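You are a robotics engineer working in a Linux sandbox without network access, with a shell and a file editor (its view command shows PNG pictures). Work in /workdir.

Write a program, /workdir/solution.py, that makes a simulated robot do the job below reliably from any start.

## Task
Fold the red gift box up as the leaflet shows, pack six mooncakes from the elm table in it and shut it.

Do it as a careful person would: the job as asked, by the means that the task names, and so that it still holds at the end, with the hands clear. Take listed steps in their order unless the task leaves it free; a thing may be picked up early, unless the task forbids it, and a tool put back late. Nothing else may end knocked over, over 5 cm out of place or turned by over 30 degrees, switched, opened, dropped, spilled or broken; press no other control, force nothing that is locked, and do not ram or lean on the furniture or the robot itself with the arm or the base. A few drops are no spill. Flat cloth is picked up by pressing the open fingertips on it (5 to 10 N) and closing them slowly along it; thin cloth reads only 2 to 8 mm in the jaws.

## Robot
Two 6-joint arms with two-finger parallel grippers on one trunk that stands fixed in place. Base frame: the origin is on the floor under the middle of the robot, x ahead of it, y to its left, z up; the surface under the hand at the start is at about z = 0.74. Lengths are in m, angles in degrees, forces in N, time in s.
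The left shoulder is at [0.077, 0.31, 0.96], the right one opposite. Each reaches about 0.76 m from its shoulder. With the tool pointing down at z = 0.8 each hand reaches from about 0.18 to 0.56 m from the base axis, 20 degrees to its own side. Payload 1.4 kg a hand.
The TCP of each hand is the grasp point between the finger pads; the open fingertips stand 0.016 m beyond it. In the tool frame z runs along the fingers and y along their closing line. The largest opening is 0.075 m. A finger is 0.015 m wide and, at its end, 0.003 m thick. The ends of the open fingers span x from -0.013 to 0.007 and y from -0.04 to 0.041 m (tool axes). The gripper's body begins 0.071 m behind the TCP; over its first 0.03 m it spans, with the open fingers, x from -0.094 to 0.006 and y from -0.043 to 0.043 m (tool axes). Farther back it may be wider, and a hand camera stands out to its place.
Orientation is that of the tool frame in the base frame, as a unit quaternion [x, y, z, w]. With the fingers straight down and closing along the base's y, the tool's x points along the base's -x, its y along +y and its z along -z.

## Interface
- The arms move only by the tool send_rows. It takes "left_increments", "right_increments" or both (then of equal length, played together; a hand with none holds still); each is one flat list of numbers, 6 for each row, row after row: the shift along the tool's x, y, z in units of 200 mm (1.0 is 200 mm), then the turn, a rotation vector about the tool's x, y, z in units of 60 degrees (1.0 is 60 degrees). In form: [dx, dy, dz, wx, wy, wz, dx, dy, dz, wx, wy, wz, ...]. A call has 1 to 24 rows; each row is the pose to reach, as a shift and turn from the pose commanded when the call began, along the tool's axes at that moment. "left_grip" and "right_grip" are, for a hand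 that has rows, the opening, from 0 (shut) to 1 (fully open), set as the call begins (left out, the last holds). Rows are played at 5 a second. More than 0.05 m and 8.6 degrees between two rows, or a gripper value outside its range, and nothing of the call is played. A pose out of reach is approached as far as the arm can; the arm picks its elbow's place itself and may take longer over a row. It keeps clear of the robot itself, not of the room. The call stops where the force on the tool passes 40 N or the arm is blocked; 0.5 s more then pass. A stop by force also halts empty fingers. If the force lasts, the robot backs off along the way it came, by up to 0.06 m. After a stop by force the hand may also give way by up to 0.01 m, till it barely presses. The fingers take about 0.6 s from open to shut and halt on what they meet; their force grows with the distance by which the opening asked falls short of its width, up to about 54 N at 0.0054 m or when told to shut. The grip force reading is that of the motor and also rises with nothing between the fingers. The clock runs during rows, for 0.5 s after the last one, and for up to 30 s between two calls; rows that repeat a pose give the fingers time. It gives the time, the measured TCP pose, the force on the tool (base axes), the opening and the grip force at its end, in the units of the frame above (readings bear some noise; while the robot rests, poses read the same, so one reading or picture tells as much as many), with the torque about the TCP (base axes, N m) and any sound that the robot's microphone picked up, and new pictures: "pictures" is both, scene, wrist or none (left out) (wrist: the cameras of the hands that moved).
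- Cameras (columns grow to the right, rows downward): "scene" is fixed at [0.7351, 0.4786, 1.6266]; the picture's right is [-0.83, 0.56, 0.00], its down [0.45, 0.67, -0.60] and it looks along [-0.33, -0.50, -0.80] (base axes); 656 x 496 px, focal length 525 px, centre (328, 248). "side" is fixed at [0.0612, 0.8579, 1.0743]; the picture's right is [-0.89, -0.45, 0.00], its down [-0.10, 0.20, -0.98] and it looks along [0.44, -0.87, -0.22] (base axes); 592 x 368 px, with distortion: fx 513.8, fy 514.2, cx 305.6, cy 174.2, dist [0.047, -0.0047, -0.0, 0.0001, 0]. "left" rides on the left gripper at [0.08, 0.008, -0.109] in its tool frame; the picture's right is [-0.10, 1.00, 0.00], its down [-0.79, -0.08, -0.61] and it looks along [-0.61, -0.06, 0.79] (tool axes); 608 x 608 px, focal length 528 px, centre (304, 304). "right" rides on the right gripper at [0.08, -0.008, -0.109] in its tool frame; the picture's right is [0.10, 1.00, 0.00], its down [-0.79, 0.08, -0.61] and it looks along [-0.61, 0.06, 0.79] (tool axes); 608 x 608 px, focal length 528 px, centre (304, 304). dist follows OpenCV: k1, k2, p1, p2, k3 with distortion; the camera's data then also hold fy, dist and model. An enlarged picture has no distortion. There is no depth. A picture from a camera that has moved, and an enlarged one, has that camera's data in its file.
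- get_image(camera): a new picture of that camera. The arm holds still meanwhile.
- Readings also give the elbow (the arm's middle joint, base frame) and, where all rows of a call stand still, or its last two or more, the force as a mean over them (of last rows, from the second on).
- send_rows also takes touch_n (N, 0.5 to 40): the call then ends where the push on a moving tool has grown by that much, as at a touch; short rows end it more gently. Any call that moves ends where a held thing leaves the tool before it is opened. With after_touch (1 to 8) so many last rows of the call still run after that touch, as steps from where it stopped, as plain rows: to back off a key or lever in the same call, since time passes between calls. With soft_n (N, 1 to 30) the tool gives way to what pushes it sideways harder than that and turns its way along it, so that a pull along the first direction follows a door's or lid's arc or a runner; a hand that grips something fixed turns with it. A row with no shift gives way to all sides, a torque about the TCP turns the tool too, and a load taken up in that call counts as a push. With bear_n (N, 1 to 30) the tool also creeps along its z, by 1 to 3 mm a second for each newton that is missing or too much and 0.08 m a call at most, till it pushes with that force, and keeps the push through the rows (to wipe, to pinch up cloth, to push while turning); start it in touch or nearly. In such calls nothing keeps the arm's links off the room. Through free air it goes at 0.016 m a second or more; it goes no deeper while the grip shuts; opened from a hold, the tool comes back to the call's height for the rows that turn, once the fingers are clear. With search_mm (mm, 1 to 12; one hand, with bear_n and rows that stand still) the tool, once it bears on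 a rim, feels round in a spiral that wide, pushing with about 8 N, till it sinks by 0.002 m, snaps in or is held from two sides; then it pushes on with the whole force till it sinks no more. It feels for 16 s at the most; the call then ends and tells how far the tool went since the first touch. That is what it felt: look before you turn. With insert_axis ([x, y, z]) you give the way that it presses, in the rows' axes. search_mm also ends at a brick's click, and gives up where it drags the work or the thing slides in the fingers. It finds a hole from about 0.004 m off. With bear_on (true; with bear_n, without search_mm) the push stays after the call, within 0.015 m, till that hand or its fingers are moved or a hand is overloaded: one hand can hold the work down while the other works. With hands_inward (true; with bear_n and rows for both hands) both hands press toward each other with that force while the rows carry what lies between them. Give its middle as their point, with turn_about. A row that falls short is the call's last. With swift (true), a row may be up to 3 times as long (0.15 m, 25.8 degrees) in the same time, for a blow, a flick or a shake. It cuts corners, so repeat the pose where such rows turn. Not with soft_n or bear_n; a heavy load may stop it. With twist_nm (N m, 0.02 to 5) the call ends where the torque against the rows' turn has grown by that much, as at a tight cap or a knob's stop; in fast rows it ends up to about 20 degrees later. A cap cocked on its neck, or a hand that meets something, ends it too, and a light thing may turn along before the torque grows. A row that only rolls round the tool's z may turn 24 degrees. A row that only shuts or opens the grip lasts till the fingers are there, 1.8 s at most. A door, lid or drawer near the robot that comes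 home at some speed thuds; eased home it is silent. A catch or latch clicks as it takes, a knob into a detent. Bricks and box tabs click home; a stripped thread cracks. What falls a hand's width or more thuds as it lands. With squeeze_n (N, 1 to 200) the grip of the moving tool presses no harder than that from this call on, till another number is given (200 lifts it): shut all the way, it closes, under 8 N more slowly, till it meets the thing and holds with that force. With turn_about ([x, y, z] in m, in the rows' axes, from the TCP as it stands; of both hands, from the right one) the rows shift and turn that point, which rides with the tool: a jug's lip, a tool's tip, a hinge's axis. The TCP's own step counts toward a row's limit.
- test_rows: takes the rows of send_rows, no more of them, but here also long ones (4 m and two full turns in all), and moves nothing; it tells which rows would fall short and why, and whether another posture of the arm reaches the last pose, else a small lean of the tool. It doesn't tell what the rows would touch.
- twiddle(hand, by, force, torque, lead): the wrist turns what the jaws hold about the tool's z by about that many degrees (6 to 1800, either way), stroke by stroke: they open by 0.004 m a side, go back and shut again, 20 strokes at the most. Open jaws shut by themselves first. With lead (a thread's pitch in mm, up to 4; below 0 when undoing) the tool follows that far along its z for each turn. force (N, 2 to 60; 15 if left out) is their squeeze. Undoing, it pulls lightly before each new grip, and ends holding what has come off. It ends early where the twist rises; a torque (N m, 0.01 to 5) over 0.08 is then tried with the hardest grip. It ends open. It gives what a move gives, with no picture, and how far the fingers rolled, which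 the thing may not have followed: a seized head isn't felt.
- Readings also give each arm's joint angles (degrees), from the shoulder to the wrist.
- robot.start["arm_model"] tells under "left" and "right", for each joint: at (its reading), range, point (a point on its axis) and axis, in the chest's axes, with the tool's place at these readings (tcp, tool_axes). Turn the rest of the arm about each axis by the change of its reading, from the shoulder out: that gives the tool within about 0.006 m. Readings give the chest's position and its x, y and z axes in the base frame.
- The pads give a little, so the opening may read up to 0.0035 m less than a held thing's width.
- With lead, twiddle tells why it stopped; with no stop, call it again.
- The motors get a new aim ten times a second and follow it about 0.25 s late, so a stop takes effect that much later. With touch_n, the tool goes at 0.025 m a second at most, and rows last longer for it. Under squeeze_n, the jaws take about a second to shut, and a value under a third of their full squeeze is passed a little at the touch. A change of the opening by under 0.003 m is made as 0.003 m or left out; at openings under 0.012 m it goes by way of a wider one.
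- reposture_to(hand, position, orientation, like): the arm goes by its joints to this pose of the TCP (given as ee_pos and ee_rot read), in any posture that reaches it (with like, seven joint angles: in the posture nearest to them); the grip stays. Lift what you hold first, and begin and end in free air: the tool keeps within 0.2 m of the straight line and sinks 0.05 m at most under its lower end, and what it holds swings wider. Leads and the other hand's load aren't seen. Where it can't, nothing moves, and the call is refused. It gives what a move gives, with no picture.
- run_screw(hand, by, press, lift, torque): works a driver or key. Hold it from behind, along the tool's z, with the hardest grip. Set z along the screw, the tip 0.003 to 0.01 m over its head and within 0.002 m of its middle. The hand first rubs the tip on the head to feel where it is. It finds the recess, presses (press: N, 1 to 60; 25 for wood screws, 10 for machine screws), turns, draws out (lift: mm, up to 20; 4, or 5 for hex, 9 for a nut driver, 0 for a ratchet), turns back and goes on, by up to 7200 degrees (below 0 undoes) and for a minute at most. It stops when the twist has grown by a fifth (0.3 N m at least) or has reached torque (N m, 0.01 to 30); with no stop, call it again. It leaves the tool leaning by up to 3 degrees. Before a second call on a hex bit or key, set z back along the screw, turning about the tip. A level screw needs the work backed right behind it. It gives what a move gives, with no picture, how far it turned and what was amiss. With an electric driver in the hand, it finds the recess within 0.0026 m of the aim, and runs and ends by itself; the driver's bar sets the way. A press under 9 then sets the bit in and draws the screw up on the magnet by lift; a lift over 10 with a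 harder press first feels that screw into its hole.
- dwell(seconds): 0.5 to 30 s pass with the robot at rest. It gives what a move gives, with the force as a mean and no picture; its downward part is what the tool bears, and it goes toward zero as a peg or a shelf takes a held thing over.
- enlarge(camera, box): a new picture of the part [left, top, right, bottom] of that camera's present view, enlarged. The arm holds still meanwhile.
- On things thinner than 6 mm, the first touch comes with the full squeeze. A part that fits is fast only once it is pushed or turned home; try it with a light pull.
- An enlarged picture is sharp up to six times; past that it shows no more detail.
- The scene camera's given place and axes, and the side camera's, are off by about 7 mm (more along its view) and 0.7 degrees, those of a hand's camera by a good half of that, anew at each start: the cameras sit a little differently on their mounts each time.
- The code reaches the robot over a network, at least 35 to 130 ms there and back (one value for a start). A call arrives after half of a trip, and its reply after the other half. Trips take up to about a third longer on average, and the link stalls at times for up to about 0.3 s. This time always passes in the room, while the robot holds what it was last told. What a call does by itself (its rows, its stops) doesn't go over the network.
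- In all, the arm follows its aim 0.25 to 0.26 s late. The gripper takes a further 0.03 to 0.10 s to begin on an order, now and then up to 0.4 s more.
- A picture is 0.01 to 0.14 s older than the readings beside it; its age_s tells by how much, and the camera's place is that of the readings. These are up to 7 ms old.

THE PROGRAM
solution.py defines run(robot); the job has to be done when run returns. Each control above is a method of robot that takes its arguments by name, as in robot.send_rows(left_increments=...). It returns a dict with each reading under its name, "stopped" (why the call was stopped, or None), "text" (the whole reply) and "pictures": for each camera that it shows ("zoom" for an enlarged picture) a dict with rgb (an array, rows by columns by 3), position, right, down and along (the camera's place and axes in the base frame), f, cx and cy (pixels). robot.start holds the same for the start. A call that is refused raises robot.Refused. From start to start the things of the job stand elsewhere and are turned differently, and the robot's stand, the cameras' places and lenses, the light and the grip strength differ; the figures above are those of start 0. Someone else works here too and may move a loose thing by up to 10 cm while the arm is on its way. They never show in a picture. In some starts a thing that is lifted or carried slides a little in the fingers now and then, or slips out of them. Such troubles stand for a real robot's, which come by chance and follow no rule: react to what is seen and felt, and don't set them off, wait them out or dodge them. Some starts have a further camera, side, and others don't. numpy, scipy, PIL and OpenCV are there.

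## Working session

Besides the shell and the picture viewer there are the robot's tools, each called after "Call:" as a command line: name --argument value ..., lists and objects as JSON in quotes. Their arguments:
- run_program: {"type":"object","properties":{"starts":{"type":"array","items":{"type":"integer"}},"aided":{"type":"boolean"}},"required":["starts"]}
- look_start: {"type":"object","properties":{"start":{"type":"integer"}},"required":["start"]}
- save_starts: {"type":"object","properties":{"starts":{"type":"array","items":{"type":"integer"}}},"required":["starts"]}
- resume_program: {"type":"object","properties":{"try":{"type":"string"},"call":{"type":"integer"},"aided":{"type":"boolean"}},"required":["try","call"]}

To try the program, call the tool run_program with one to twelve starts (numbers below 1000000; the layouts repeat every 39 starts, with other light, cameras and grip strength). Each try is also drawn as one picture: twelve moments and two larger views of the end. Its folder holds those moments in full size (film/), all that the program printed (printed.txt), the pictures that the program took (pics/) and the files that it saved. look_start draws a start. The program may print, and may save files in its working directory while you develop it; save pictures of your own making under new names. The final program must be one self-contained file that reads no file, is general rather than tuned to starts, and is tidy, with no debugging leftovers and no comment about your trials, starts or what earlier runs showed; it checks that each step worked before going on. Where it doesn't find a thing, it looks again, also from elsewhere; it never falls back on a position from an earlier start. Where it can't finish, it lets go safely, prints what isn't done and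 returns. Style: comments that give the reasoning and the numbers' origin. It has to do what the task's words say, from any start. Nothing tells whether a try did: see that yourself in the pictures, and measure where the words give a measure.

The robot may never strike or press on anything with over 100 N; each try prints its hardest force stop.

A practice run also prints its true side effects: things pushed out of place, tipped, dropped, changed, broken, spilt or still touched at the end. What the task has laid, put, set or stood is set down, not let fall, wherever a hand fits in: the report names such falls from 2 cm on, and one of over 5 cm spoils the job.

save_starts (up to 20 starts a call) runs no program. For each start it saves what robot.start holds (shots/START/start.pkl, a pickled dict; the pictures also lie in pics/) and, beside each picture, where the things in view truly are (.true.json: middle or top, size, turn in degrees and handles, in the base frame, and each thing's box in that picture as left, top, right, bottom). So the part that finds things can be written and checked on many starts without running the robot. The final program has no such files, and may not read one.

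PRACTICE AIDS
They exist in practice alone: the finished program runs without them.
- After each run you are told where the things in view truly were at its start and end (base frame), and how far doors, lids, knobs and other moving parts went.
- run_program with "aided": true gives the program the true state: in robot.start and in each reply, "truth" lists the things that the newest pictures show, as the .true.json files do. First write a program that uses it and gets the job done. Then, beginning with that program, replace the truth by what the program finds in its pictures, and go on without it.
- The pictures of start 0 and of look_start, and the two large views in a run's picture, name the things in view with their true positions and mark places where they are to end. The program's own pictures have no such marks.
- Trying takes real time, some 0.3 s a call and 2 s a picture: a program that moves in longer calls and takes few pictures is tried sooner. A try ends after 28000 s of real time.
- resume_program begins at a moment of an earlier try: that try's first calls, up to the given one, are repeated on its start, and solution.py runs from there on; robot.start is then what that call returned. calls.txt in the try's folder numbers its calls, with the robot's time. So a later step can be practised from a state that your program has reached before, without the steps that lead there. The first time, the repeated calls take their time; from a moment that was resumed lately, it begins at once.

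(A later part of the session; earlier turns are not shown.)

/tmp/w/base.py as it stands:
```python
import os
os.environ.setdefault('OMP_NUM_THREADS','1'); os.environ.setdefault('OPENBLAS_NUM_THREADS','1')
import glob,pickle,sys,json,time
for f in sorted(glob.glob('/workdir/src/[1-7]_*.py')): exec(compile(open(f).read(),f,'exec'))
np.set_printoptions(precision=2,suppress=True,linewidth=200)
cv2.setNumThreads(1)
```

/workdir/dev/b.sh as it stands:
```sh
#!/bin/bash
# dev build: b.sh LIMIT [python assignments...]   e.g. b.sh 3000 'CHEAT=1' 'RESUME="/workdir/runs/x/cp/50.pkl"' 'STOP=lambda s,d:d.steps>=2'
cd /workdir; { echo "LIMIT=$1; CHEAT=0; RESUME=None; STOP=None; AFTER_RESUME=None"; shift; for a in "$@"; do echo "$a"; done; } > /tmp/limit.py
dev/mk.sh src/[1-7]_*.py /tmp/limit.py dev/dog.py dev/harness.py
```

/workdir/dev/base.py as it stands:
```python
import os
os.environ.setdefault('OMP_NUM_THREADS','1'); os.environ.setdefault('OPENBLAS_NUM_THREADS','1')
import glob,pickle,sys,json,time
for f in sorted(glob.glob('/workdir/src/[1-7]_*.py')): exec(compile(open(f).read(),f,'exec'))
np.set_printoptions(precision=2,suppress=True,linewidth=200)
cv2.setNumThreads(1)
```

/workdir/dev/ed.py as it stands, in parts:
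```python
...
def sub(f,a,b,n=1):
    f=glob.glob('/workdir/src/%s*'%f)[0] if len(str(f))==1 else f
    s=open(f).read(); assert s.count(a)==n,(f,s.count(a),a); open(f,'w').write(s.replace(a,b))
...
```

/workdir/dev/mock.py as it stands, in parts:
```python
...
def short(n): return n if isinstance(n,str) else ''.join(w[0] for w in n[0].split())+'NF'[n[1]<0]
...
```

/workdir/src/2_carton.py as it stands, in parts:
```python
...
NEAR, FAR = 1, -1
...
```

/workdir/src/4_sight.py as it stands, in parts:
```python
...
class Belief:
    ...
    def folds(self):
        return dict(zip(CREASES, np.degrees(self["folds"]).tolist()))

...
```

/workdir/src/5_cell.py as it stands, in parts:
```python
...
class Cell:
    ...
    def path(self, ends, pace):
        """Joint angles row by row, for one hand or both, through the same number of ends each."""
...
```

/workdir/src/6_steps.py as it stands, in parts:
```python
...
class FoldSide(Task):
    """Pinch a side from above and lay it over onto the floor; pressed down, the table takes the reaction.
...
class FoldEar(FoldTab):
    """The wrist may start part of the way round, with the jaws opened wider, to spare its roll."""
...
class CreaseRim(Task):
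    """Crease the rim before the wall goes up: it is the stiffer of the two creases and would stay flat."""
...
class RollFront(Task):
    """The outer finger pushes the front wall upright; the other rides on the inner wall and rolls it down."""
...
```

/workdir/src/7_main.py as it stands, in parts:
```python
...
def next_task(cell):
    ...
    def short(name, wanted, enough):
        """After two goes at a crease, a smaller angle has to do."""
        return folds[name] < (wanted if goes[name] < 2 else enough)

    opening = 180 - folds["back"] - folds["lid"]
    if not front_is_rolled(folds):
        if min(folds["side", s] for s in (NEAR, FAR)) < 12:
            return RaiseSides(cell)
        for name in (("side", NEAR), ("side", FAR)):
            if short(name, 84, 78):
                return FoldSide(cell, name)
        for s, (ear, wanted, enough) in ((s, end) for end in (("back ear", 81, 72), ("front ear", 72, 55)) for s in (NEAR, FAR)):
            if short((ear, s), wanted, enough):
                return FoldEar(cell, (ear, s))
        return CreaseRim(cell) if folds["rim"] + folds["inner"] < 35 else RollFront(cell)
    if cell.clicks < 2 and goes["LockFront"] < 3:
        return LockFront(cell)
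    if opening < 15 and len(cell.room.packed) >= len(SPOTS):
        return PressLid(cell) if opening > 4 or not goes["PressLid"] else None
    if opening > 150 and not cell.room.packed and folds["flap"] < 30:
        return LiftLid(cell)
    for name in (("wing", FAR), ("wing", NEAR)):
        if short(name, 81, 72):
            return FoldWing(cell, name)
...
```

```bash
cd /workdir && sed -n 460,900p src/6_steps.py
```

```text
        take_edge(cell, side, keys)
        cell.belief.expect({"back": 31, "lid": 22})
        cell.do(side, keys[-3])
        cell.wait(5)
        cell.do(side, keys[-2])
        cell.let_go(side, keys[-2], 0.03)
        self.helper.release(aid)


class FoldWing(FoldTab):
    """The lid follows the hand easily, so it may be raised or lowered to suit the wrist."""

    sides = ("right",)
    grid = [(25, 45, 55, 65, 80), FLIPS, (0, 25, 50), (0, -10, 10)]
    place = (0.42, 0.06, 156)

    def __init__(self, cell, name):
        self.cell, self.name, self.helper = cell, name, Clamp(cell)

    def keys(self, slant, flip, ahead, raised):
        sign, rest = PANELS[self.name][2][1], self.folds
        bite = Bite(self.name, sign * 0.036, -sign * slant, flip)

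        def at(angle, raised=0, width=0.004):
            return bite.held({"back": rest["back"] + raised, "lid": rest["lid"], self.name: angle}, 0.018, width=width)

        now, first = at(rest[self.name]).T, min(rest[self.name] + ahead, 100)
        start = at(first, width=0.03 + 0.0003 * ahead)
        start = start.but(now[:3, 3] - start.T[:3, 3], folds={})
        return [start.but(-0.05 * now[:3, 2]), start, at(first), at((first + 115) / 2, raised / 2), at(115, raised),
                at(OVER, raised), at(86), at(86, width=0.022).but(back=0.05)]

    def cost(self, slant, flip, ahead, raised):
        return ahead / 300 + abs(raised) / 200


class FoldFlap(FoldTab):
    """The flap is left short of square: its spring against the front wall is what keeps the lid shut."""

    sides = ("right",)
    grid = [(30, 20, 10), (0, -0.04, 0.04), SLANTS, FLIPS]
    name, place = "flap", (0.42, 0.06, 166)

    def __init__(self, cell):
        self.cell, self.helper = cell, Clamp(cell)

    def keys(self, low, *how):
        bite, rest = Bite("flap", *how), self.folds
        start = bite.held(rest, 0.016, width=0.034)

        def at(raised, angle, **rest):
            return bite.held({"back": raised / 2, "lid": raised / 2, "flap": angle}, 0.017, **rest)

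        return [start.but(back=0.05), start, start.but(width=0.004),
                at((low + rest["back"] + rest["lid"]) / 2, max(60, rest["flap"])), at(low, 95),
                at(low, 120, force=2 * Y - 2 * Z), at(45, 68), at(45, 68, width=0.022).but(back=0.05)]

    def cost(self, low, along, slant, flip):
        return (30 - low) / 200 + abs(slant) / 400


def shut_by(gap, flap=70):
    """The creases with the lid so many degrees short of level."""
    return {"back": 88, "lid": 92 - gap, "flap": flap}


class PushLid(Task):
    """The shut fingers sweep the back wall upright from behind, push the lid over, and brace the wall."""

    grid = [SLANTS[:5], FLIPS]

    def keys(self, *how):
        def finger(point, tilt, force, folds):
            return beak("back", point, 2 * heading(90 - tilt)[1::-1], force, *how, folds)

        def on(back, lid, out, tilt, force=(0, 0), off=1):
            folds = {"back": back, "lid": lid}
            return finger(outside("lid", out, folds, off), tilt, force, folds)

        back, lid = self.folds["back"], self.folds["lid"]
        return [on(back, lid, 175, 55, off=25), on(back, lid, 112, 55, off=22),
                on(max(back, 30), max(lid, 40), 108, 55), on(max(back, 45), max(lid, 55), 85, 52, (1, 0)),
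                on(58, max(lid, 52), 40, 50, (3, 0)), finger((87, 31), 48, (6, 0), {"back": 72, "lid": 35}),
                finger((76, 28), 45, (7, 0), {"back": 90, "lid": 30}),
                on(88, -8, 60, 50, off=25), on(88, 2, 110, 50, off=8),
                on(88, 30, 80, 45, (4, -3), 0), on(88, 48, 78, 42, (2.5, -2.5), 0), on(88, 59, 74, 40, (1.5, -2.5), 0),
                on(88, 66, 60, 42, off=30)] + [
            finger(point, 45, (force, 0), shut_by(20))
            for point, force in (((110, 85), 0), ((105, 27), 0), ((77, 27), 1), ((77, 27), 8), ((100, 32), 0), ((120, 90), 0))]

    def cost(self, slant, flip):
        return abs(slant) / 200


class ShutLid(Task):
    """The left hand lays one finger's face on the flap and the other on the lid, and turns both down.

    So pushed the flap stands just past square, and its edge passes inside the front wall. Before
    that, this hand sits astride the front wall so that the right one can't push the box away.
    """

    sides = ("left",)
    grid = [SLANTS[:5], FLIPS]
    together = [(np.s_[1:2], np.s_[:12]), (np.s_[2:6], np.s_[11:15]), (np.s_[6:11], np.s_[15:17])]
    place = FoldWing.place

    def __init__(self, cell):
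        super().__init__(cell)
        self.helper = PushLid(cell)

    def keys(self, slant, flip):
        def key(gap, force, short=0, up=0):
            folds = shut_by(gap, 101)
            tip = outside("flap", 13.5, folds)
            normal = outside("flap", 13.5, folds, 1) - tip
            tip = tip + short * (outside("lid", 1, folds) - outside("lid", 0, folds)) + (0, up)
            key = beak("front", tip * [-1, 1], -70 * normal, force, slant, flip, folds if short == 0 else shut_by(gap))
            return key.but(at=-0.035 * np.sign(key.T[1, 1]) * Y)

        seat, ready = beak("front", (77, 28), (15, 12), (0, -10), slant, flip), key(18, (0, 0), 34, 70)
        return [seat.slack([0, -0.012, 0.045]), seat, seat.slack([0, -0.06, 0.018]), ready.but(-0.05 * Y), ready,
                key(18, (0, -3), 34), key(19, (2, -3), 12), key(21, (8, -5)), key(15, (8, -6)), key(8, (8, -7)),
                key(8, (0, -4), 6), key(8, (0, 0), 14, 6), key(8, (0, 0), 30, 50)]

    def cost(self, slant, flip):
        return abs(slant) / 300

    def do(self, way, aid):
        cell, left, right = self.cell, self.keys(*way.how), self.helper.keys(*aid.how)
        cell.travel({"left": left[0], "right": right[0].but(width=0)})
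        cell.glance("left")
        cell.do("left", left[1].slack(-0.004 * Y), left[1], pace=SLOW)
        cell.glance("right")
        right = self.helper.keys(*aid.how)
        cell.do("right", right[1])
        for part in (right[2:7], right[7:12]):
            cell.both({"right": part, "left": [left[1].but(force=left[1].force - key.force * Y) for key in part]},
                      (0.012, 6, 6))
            cell.wait(4)
        cell.belief.expect({"back": 90, "lid": 58})
        cell.do("left", left[1].slack(), *left[2:4])
        cell.do("left", left[4], grip=left[4].width)
        cell.hands["left"].anchor()
        cell.do("left", left[5], pace=SLOW)
        cell.do("right", *right[12:15])
        cell.hands["right"].anchor()
        cell.do("right", right[15])
        for key, brace in zip(left[6:11], (15, 16, 16, 16, 15)):
            cell.both({"left": [key], "right": [right[brace]]}, (0.008, 6, 6), hold=1)
        cell.belief.expect({"back": 86, "lid": 88, "flap": 89})
        cell.both({"left": left[11:], "right": right[17:]}, STEADY)


class PressLid(Task):
    """Press the lid home near its front edge."""

    grid = [(0, 15, 30), AZIMUTHS]

    def keys(self, tilt, azimuth):
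        key = pressing([0, -0.042, 0.045], tilt, azimuth, 0, 0, 10, touch=LID)
        return [key.slack(0.06 * Z), key.slack(0.004 * Z), key]

    def cost(self, tilt, azimuth):
        return tilt / 200

    def do(self, way, aid):
        cell, keys = self.cell, self.approach(way, aid)
        cell.do(way.side, *keys[1:], pace=(0.008, 6, 4))
        cell.belief.expect({"back": 86, "lid": 95, "flap": 85})
        cell.wait(4)
        cell.do(way.side, *keys[1::-1])


def front_is_rolled(folds):
    return folds["front"] > 75 and folds["rim"] + folds["inner"] > 150


# ------------------------------------------------------------------------------------------------
# Moving the box to where the wrists can reach round it. The box frame stays put during a move.

def moved(key, motion, share, **changes):
    part = blend(on_table(0, 0, 0), shift(TABLE * Z) @ motion, share)
    part = shift(-TABLE * Z) @ part
    return key.but(T=part @ key.T, floor=part, **changes)


class Drag(Task):
    """The flat blank slides under the fingertips of both hands, though by less than half of their way."""

    sides = ("left",)
    PRESS, FOLLOWS, STRIDES = 7, 0.45, (2, 1.4, 0.8)

    def __init__(self, cell, goal, places=(-0.095, -0.05)):
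        super().__init__(cell)
        self.goal, self.motion = goal, inverse(cell.belief.box) @ goal
        self.grid = [places, (0, 0.05), (5, 20, 35), range(90, 271, 45), (0, 180)]
        self.helper = Drag(cell, goal, (0.2, 0.16)) if places[0] < 0 else None

    def keys(self, y, x, *lean):
        key = pressing([x, y, CARD], *lean, 0.03, self.PRESS, touch=("floor",) + FRONT + LID)
        way = apply(self.motion, key.T[:3, 3]) - key.T[:3, 3]
        pull = key.force + 0.4 * self.PRESS * way / max(length(way), 0.02)  # the table's friction
        end = moved(key, self.motion, 1)
        return [key.slack(0.05 * Z), key] + [moved(key, self.motion, u, force=pull) for u in (0.2, 0.6, 1)] + [end.slack(0.05 * Z)]

    def cost(self, y, x, tilt, azimuth, roll):
        return tilt / 200

    def do(self, way, aid):
        cell, keys = self.cell, {way.side: self.keys(*way.how), aid.side: self.helper.keys(*aid.how)}
        cell.travel({side: keys[side][0] for side in keys})
        cell.glance(way.side)
        cell.both({side: [k[1].slack(0.005 * Z), k[1].slack(-0.004 * Z), k[1]] for side, k in keys.items()})
        cell.both({side: k[2:5] for side, k in keys.items()}, (0.015, 6, 6), hold=1)
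        cell.both({side: [k[4].slack(), k[5]] for side, k in keys.items()}, STEADY)
        cell.belief.box = blend(cell.belief.box, self.goal, self.FOLLOWS)
        cell.belief.loosen(0.03)


class Carry(Task):
    """Once a wall stands, one hand slides the box by it."""

    FOLLOWS, STRIDES = 1, (1, 0.55)

    def __init__(self, cell, goal):
        super().__init__(cell)
        self.goal, self.motion = goal, inverse(cell.belief.box) @ goal
        walls = [("side", s) for s in (NEAR, FAR) if self.folds["side", s] > 15]
        self.grid = [["front"] if front_is_rolled(self.folds) else walls, (0, -0.04, 0.04), SLANTS, FLIPS]

    def keys(self, wall, along, slant, flip):
        if wall == "front":
            above, down = Clamp(self.cell).keys(slant, flip, along)
            key = down
        else:
            bite = Bite(wall, along, slant, flip)
            down, key = astride(bite, self.folds), bite.held({wall: 90}, SIDE_HOLD)
            above = down.slack((0.065 - down.T[2, 3]) * Z)
        end = moved(key, self.motion, 1)
        return ([above, down] + [moved(key.but(0.002 * Z), self.motion, u) for u in (0, 0.33, 0.67, 1)]
                + [end, end.but(back=0.05, width=0.026)])

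    def cost(self, wall, along, slant, flip):
        return abs(slant) / 300 + 2 * abs(along) + 0.3 * (self.folds[wall] < 45)

    def do(self, way, aid):
        cell, side, keys, (wall, *how) = self.cell, way.side, self.approach(way, aid), way.how
        if wall == "front":
            cell.do(side, keys[1], hold=1)
            cell.pinch(side, keys[1], Clamp.THICKNESS)
        else:
            take_side(cell, side, Bite(wall, *how))
            cell.belief.expect({wall: max(self.folds[wall], 48)})
        cell.do(side, *keys[2:7], pace=(0.012, 4, 8), hold=2)
        cell.let_go(side, keys[6])
        cell.belief.box = self.goal
        cell.belief.loosen(0.01)


AMPLE = 0.65  # a plan that scores so much can't gain by a move
PLACES = grid(np.arange(0.36, 0.52, 0.03), np.arange(-0.06, 0.13, 0.03), range(140, 213, 8))


def clear_way(cell, goal):
    """Whether the box keeps off the cakes and the leaflet as it slides to a pose, and its middle over the table."""
    room, box = cell.room, cell.belief.box
    outline = apply(fold(np.degrees(cell.belief["folds"]))[RIM_PANEL[::3]], RIM_AT[::3])
    poses = blend(box, goal, np.linspace(0, 1, 9))
    points = spread(poses, outline)
    gaps = np.min([from_cakes(points, np.reshape(room.loose, (-1, 3))).min(1),
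                   cdist(points[:, ::3].reshape(-1, 3), room.leaflet).reshape(9, -1).min(1) - 0.01,
                   points[..., 1].min(1) - room.end - 0.01,
                   points[..., 0].mean(1) - room.edge - 0.025, poses[:, 0, 3] - room.edge - 0.045], 0)
    return gaps[-1] > min(0.012, gaps[0] + 0.002) and gaps.min() > min(0.008, gaps[0] - 0.002)


def better_place(cell, task, now):
    """A move of the box after which a task scores clearly better than now, as a task with its plan; else None."""
    box, best, to_beat, tests = cell.belief.box, None, -1, 0
    here = np.array([*box[:2, 3], yaw_of(box) % 360])
    costs = (length((PLACES - task.place) / [0.4, 0.5, 200]) + length((PLACES - here) / [2, 2, 800])
             + 3 * np.maximum(cell.room.edge + 0.105 - PLACES[:, 0], 0))  # the floor had better not overhang
    mover = Drag if max(cell.belief.folds["side", s] for s in (NEAR, FAR)) < 15 else Carry
    for k in np.argsort(costs):
        if AMPLE - costs[k] <= to_beat or tests >= 60:
            break
        goal = on_table(*PLACES[k])
        if length((PLACES[k] - here) / [0.02, 0.02, 6]) < 1 or not clear_way(cell, goal):
            continue
        tests += 1
        score = min(task.plan(goal, 16)[0], AMPLE)
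        for stride in mover.STRIDES if score > max(now + 0.12, to_beat + costs[k]) else ():
            move = mover(cell, blend(box, goal, stride))
            plan = move.plan(box, 20)
            if plan[0] > 0.2:
                worth = score - costs[k] - (1 - stride * mover.FOLLOWS) / 3
                if worth > to_beat:
                    best, to_beat = (move, plan), worth
                break
            tests += 3
    return best


# ------------------------------------------------------------------------------------------------
# Packing. The spots leave 10 mm between cakes, and room along the walls for the wings and the flap.

SPOTS = [np.array([x, y, CARD + CAKE_HEIGHT]) for x, y in MM * grid((-58, 0, 58), (37, -20))]
TILTS = (8, 18, 30, 40, 47, 53)
CAKE_SQUEEZE = 4  # cakes keep a dent from 7 N on


def round_cake(top, tilt, azimuth, width):
    """The jaws round a cake's upper part. With the same tilt at both ends, it is set down level."""
    R = aim(heading(azimuth, tilt), -heading(azimuth))
    return Key(pose(R, top - 0.017 * Z + 0.007 * heading(azimuth) * np.sin(np.radians(tilt))), width, touch=("floor",))


class Pick(Task):
    def __init__(self, cell, cake):
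        self.cell, self.cake, self.name = cell, cake, ("pick", *np.round(cake[:2], 1))
        self.grid = [TILTS, range(60, 301, 15)]

    def keys(self, tilt, azimuth):
        key = round_cake(apply(inverse(self.cell.belief.box), self.cake), tilt, azimuth, 0.068)
        return [key.but(0.03 * Z, back=0.06), key.but(0.03 * Z), key]

    def obstacles(self, box):
        cakes = super().obstacles(box)
        return cakes[length(cakes - self.cake) > 0.02]


class Put(Task):
    def __init__(self, cell, spots):
        self.cell, self.name, self.spots = cell, ("put", len(cell.room.packed)), spots
        self.grid = [TILTS, range(60, 301, 15), range(len(spots))]

    def keys(self, tilt, azimuth, spot):
        key = round_cake(self.spots[spot], tilt, azimuth, 0.054)
        return [key.but(0.055 * Z), key.but(0.025 * Z), key]


def by_tilt(task, side):
    """A hand's best way for each tilt."""
    return {way.how[0]: way for way in task.ways(task.cell.belief.box, side, 120)[::-1]}


class Pack(Task):
    """Bring one cake to the next free spot, or, where no wrist can do that in one go, nearer first."""

    def __init__(self, cell):
        self.cell, self.name = cell, f"cake {len(cell.room.packed) + 1}"

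    def match(self, spots):
        self.put = Put(self.cell, spots)
        best = -9, None, None
        for side in SIDES:
            puts = by_tilt(self.put, side)
            for pick in self.picks:
                for tilt, way in pick.by_tilt[side].items():
                    if tilt in puts:
                        # Cakes that lie far off need a flat hand, for which there is room only early on.
                        score = min(way.score, puts[tilt].score, 0.6) - abs(tilt - 18) / 400 + 0.1 * pick.cake[0]
                        best = max(best, (score, (pick, way), puts[tilt]), key=lambda plan: plan[0])
        return best

    def plan(self, box, count=None):
        room = self.cell.room
        self.picks = [Pick(self.cell, cake) for cake in room.loose]
        for pick in self.picks:
            pick.by_tilt = {side: by_tilt(pick, side) for side in SIDES}
        spot = next((spot for spot in SPOTS if all(length(spot - cake) > 0.035 for cake in room.packed)), SPOTS[-1])
        return self.match([spot])

    def blame(self, way, aid):
        if way:
            way[0].blame(way[1], None)
            self.put.blame(aid, None)

    def carriage(self, side, start, end):
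        """Keys from over one place to over another, no higher than a cake must be to pass what is below it."""
        cell, box, best = self.cell, self.cell.belief.box, (-np.inf, None)
        outline = apply(fold(np.degrees(cell.belief["folds"]))[RIM_PANEL], RIM_AT)
        cakes = apply(inverse(box), cell.room.all_cakes(box))
        a, b, swing = start.T[:3, 3], end.T[:3, 3], yaw_of(end.T @ inverse(start.T))
        for via in ((a + b) / 2, (0.17, a[1], 0), (0.17, a[1] / 2, 0), (-0.17, a[1], 0), (-0.17, a[1] / 2, 0)):
            corners = np.array([a, via, (via[0], b[1] + (via[1] - b[1]) / 2, 0), b])[:, :2]
            run = np.r_[0, np.cumsum(length(np.diff(corners, axis=0)))]
            shares = np.linspace(0, 1, int(run[-1] / 0.02) + 2)
            places = np.column_stack([np.interp(shares * run[-1], run, corners[:, k]) for k in (0, 1)])
            below = np.maximum(np.where(cdist(places, outline[:, :2]) < 0.04, outline[:, 2], 0).max(1),
                               np.where(cdist(places, cakes[:, :2]) < 0.062, cakes[:, 2], 0).max(1, initial=0))
            heights = ndimage.maximum_filter1d(below, 3) + 0.011 + a[2]
            keys = [start.but(T=pose(turn(Z, swing * u) @ start.T[:3, :3], [*place, z]), width=0.048, touch=())
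                    for u, place, z in zip(shares, places, heights)]
            batch = Batch(keys, self.folds)
            q = cell.joints(side, batch, box)[0]
            score = cell.hands[side].spare(q).min()
            if score > -0.2:
                clear = cell.clearance(side, batch, np.arange(len(keys)), box, q, q, cell.room.all_cakes(box))[0]
                score = min(score, clear[1:-1].min(), 0.5) - 8 * heights.max() - run[-1]
                best = max(best, (score, keys), key=lambda option: option[0])
        if best[1] is None:
            raise Trouble("there is no way to the box for this cake")
        return best[1]

    def do(self, way, aid):
        cell, room, (pick, way), side = self.cell, self.cell.room, way, aid.side
        cell.travel({other(side): cell.lookouts(other(side), np.concatenate([way.swept, aid.swept]))[0],
                     side: pick.keys(*way.how)[0]})
        view = cell.belief.admit(cell.picture(side))
        near = [cake for cake in room.notice(cell.belief, view) if length(cake - pick.cake) < 0.03]
        if not near:
            room.loose = [cake for cake in room.loose if cake is not pick.cake]
            raise Trouble("a cake isn't where it was")
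        pick.cake = near[0]
        room.loose = [cake for cake in room.loose if cake is not pick.cake]
        picks, puts = pick.keys(*way.how), self.put.keys(*aid.how)
        keys = self.carriage(side, picks[2], puts[2])
        cell.do(side, *picks[1:], pace=(0.014, 6, 8), hold=1)
        cell.pinch(side, picks[2], 2 * CAKE_RADIUS, CAKE_SQUEEZE)
        try:
            cell.do(side, *keys, pace=(0.03, 7, 12), hold=1, holding=True)
            cell.hands[side].anchor()
            cell.check_grip(side, 2 * CAKE_RADIUS)
        except Trouble:
            if cell.hands[side].width > 0.03:
                cell.do(side, *keys[int(np.argmin([length((key.T - cell.tip(side))[:3, 3]) for key in keys]))::-1], picks[2])
            raise
        cell.do(side, puts[2], pace=SLOW, hold=1)
        cell.do(side, puts[2], grip=puts[2].width, squeeze_n=FULL_SQUEEZE, hold=2)
        room.packed.append(self.put.spots[aid.how[2]])
        cell.do(side, *puts[1::-1])
```

```bash
cd /workdir && cat dev/ed.py && python3 - <<'E'
import sys; sys.path.insert(0,'dev')
from ed import *
sub(7,'''        for name in (("side", NEAR), ("side", FAR)):
            if short(name, 84, 78):
                return FoldSide(cell, name)
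        for s, (ear, wanted, enough) in ((s, end) for end in (("back ear", 81, 72), ("front ear", 72, 55)) for s in (NEAR, FAR)):
            if short((ear, s), wanted, enough):
                return FoldEar(cell, (ear, s))
        return CreaseRim(cell) if folds["rim"] + folds["inner"] < 35 else RollFront(cell)
''','''        for s in (NEAR, FAR):
            # Laying a side over would crush an ear that is in already.
            if short(("side", s), 84, 78) and max(folds["front ear", s], folds["back ear", s]) < 20:
                return FoldSide(cell, ("side", s))
        creased = folds["rim"] + folds["inner"] > 35
        for (ear, wanted, enough), s in itertools.product((("back ear", 81, 72), ("front ear", 72, 55)), (NEAR, FAR)):
            if short((ear, s), enough if creased else wanted, enough):
                return FoldEar(cell, (ear, s))
        return RollFront(cell) if creased else CreaseRim(cell)
''')
E
timeout 200 python3 dev/mock.py 32 && dev/b.sh 4500 && (nohup python3 dev/mock.py $(seq 0 38) > /tmp/mock_a.txt 2>&1 &)
```

```text
import glob
def sub(f,a,b,n=1):
    f=glob.glob('/workdir/src/%s*'%f)[0] if len(str(f))==1 else f
    s=open(f).read(); assert s.count(a)==n,(f,s.count(a),a); open(f,'w').write(s.replace(a,b))
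def between(f,a,b,new):
    "replace from the start of a up to (not including) b"
    f=glob.glob('/workdir/src/%s*'%f)[0] if len(str(f))==1 else f
    s=open(f).read(); assert s.count(a)==1,(f,s.count(a),a); i=s.index(a); j=s.index(b,i+1) if b else len(s); open(f,'w').write(s[:i]+new+s[j:])
== 32 box [0.422, 0.037] 181.0 edge 0.27 end -0.44 leaflet x 0.69 6 cakes
   Drag RaiseSides Carry sN Carry sF Carry beN Carry beF feN feF CreaseRim RollFront LockFront LiftLid Carry wF Carry wN Carry flap c1 c2 c3 c4 c5 c6:0.4 ShutLid:0.3 PressLid
   sim 809 s, 344 calls, 129 pics, cpu 61
```

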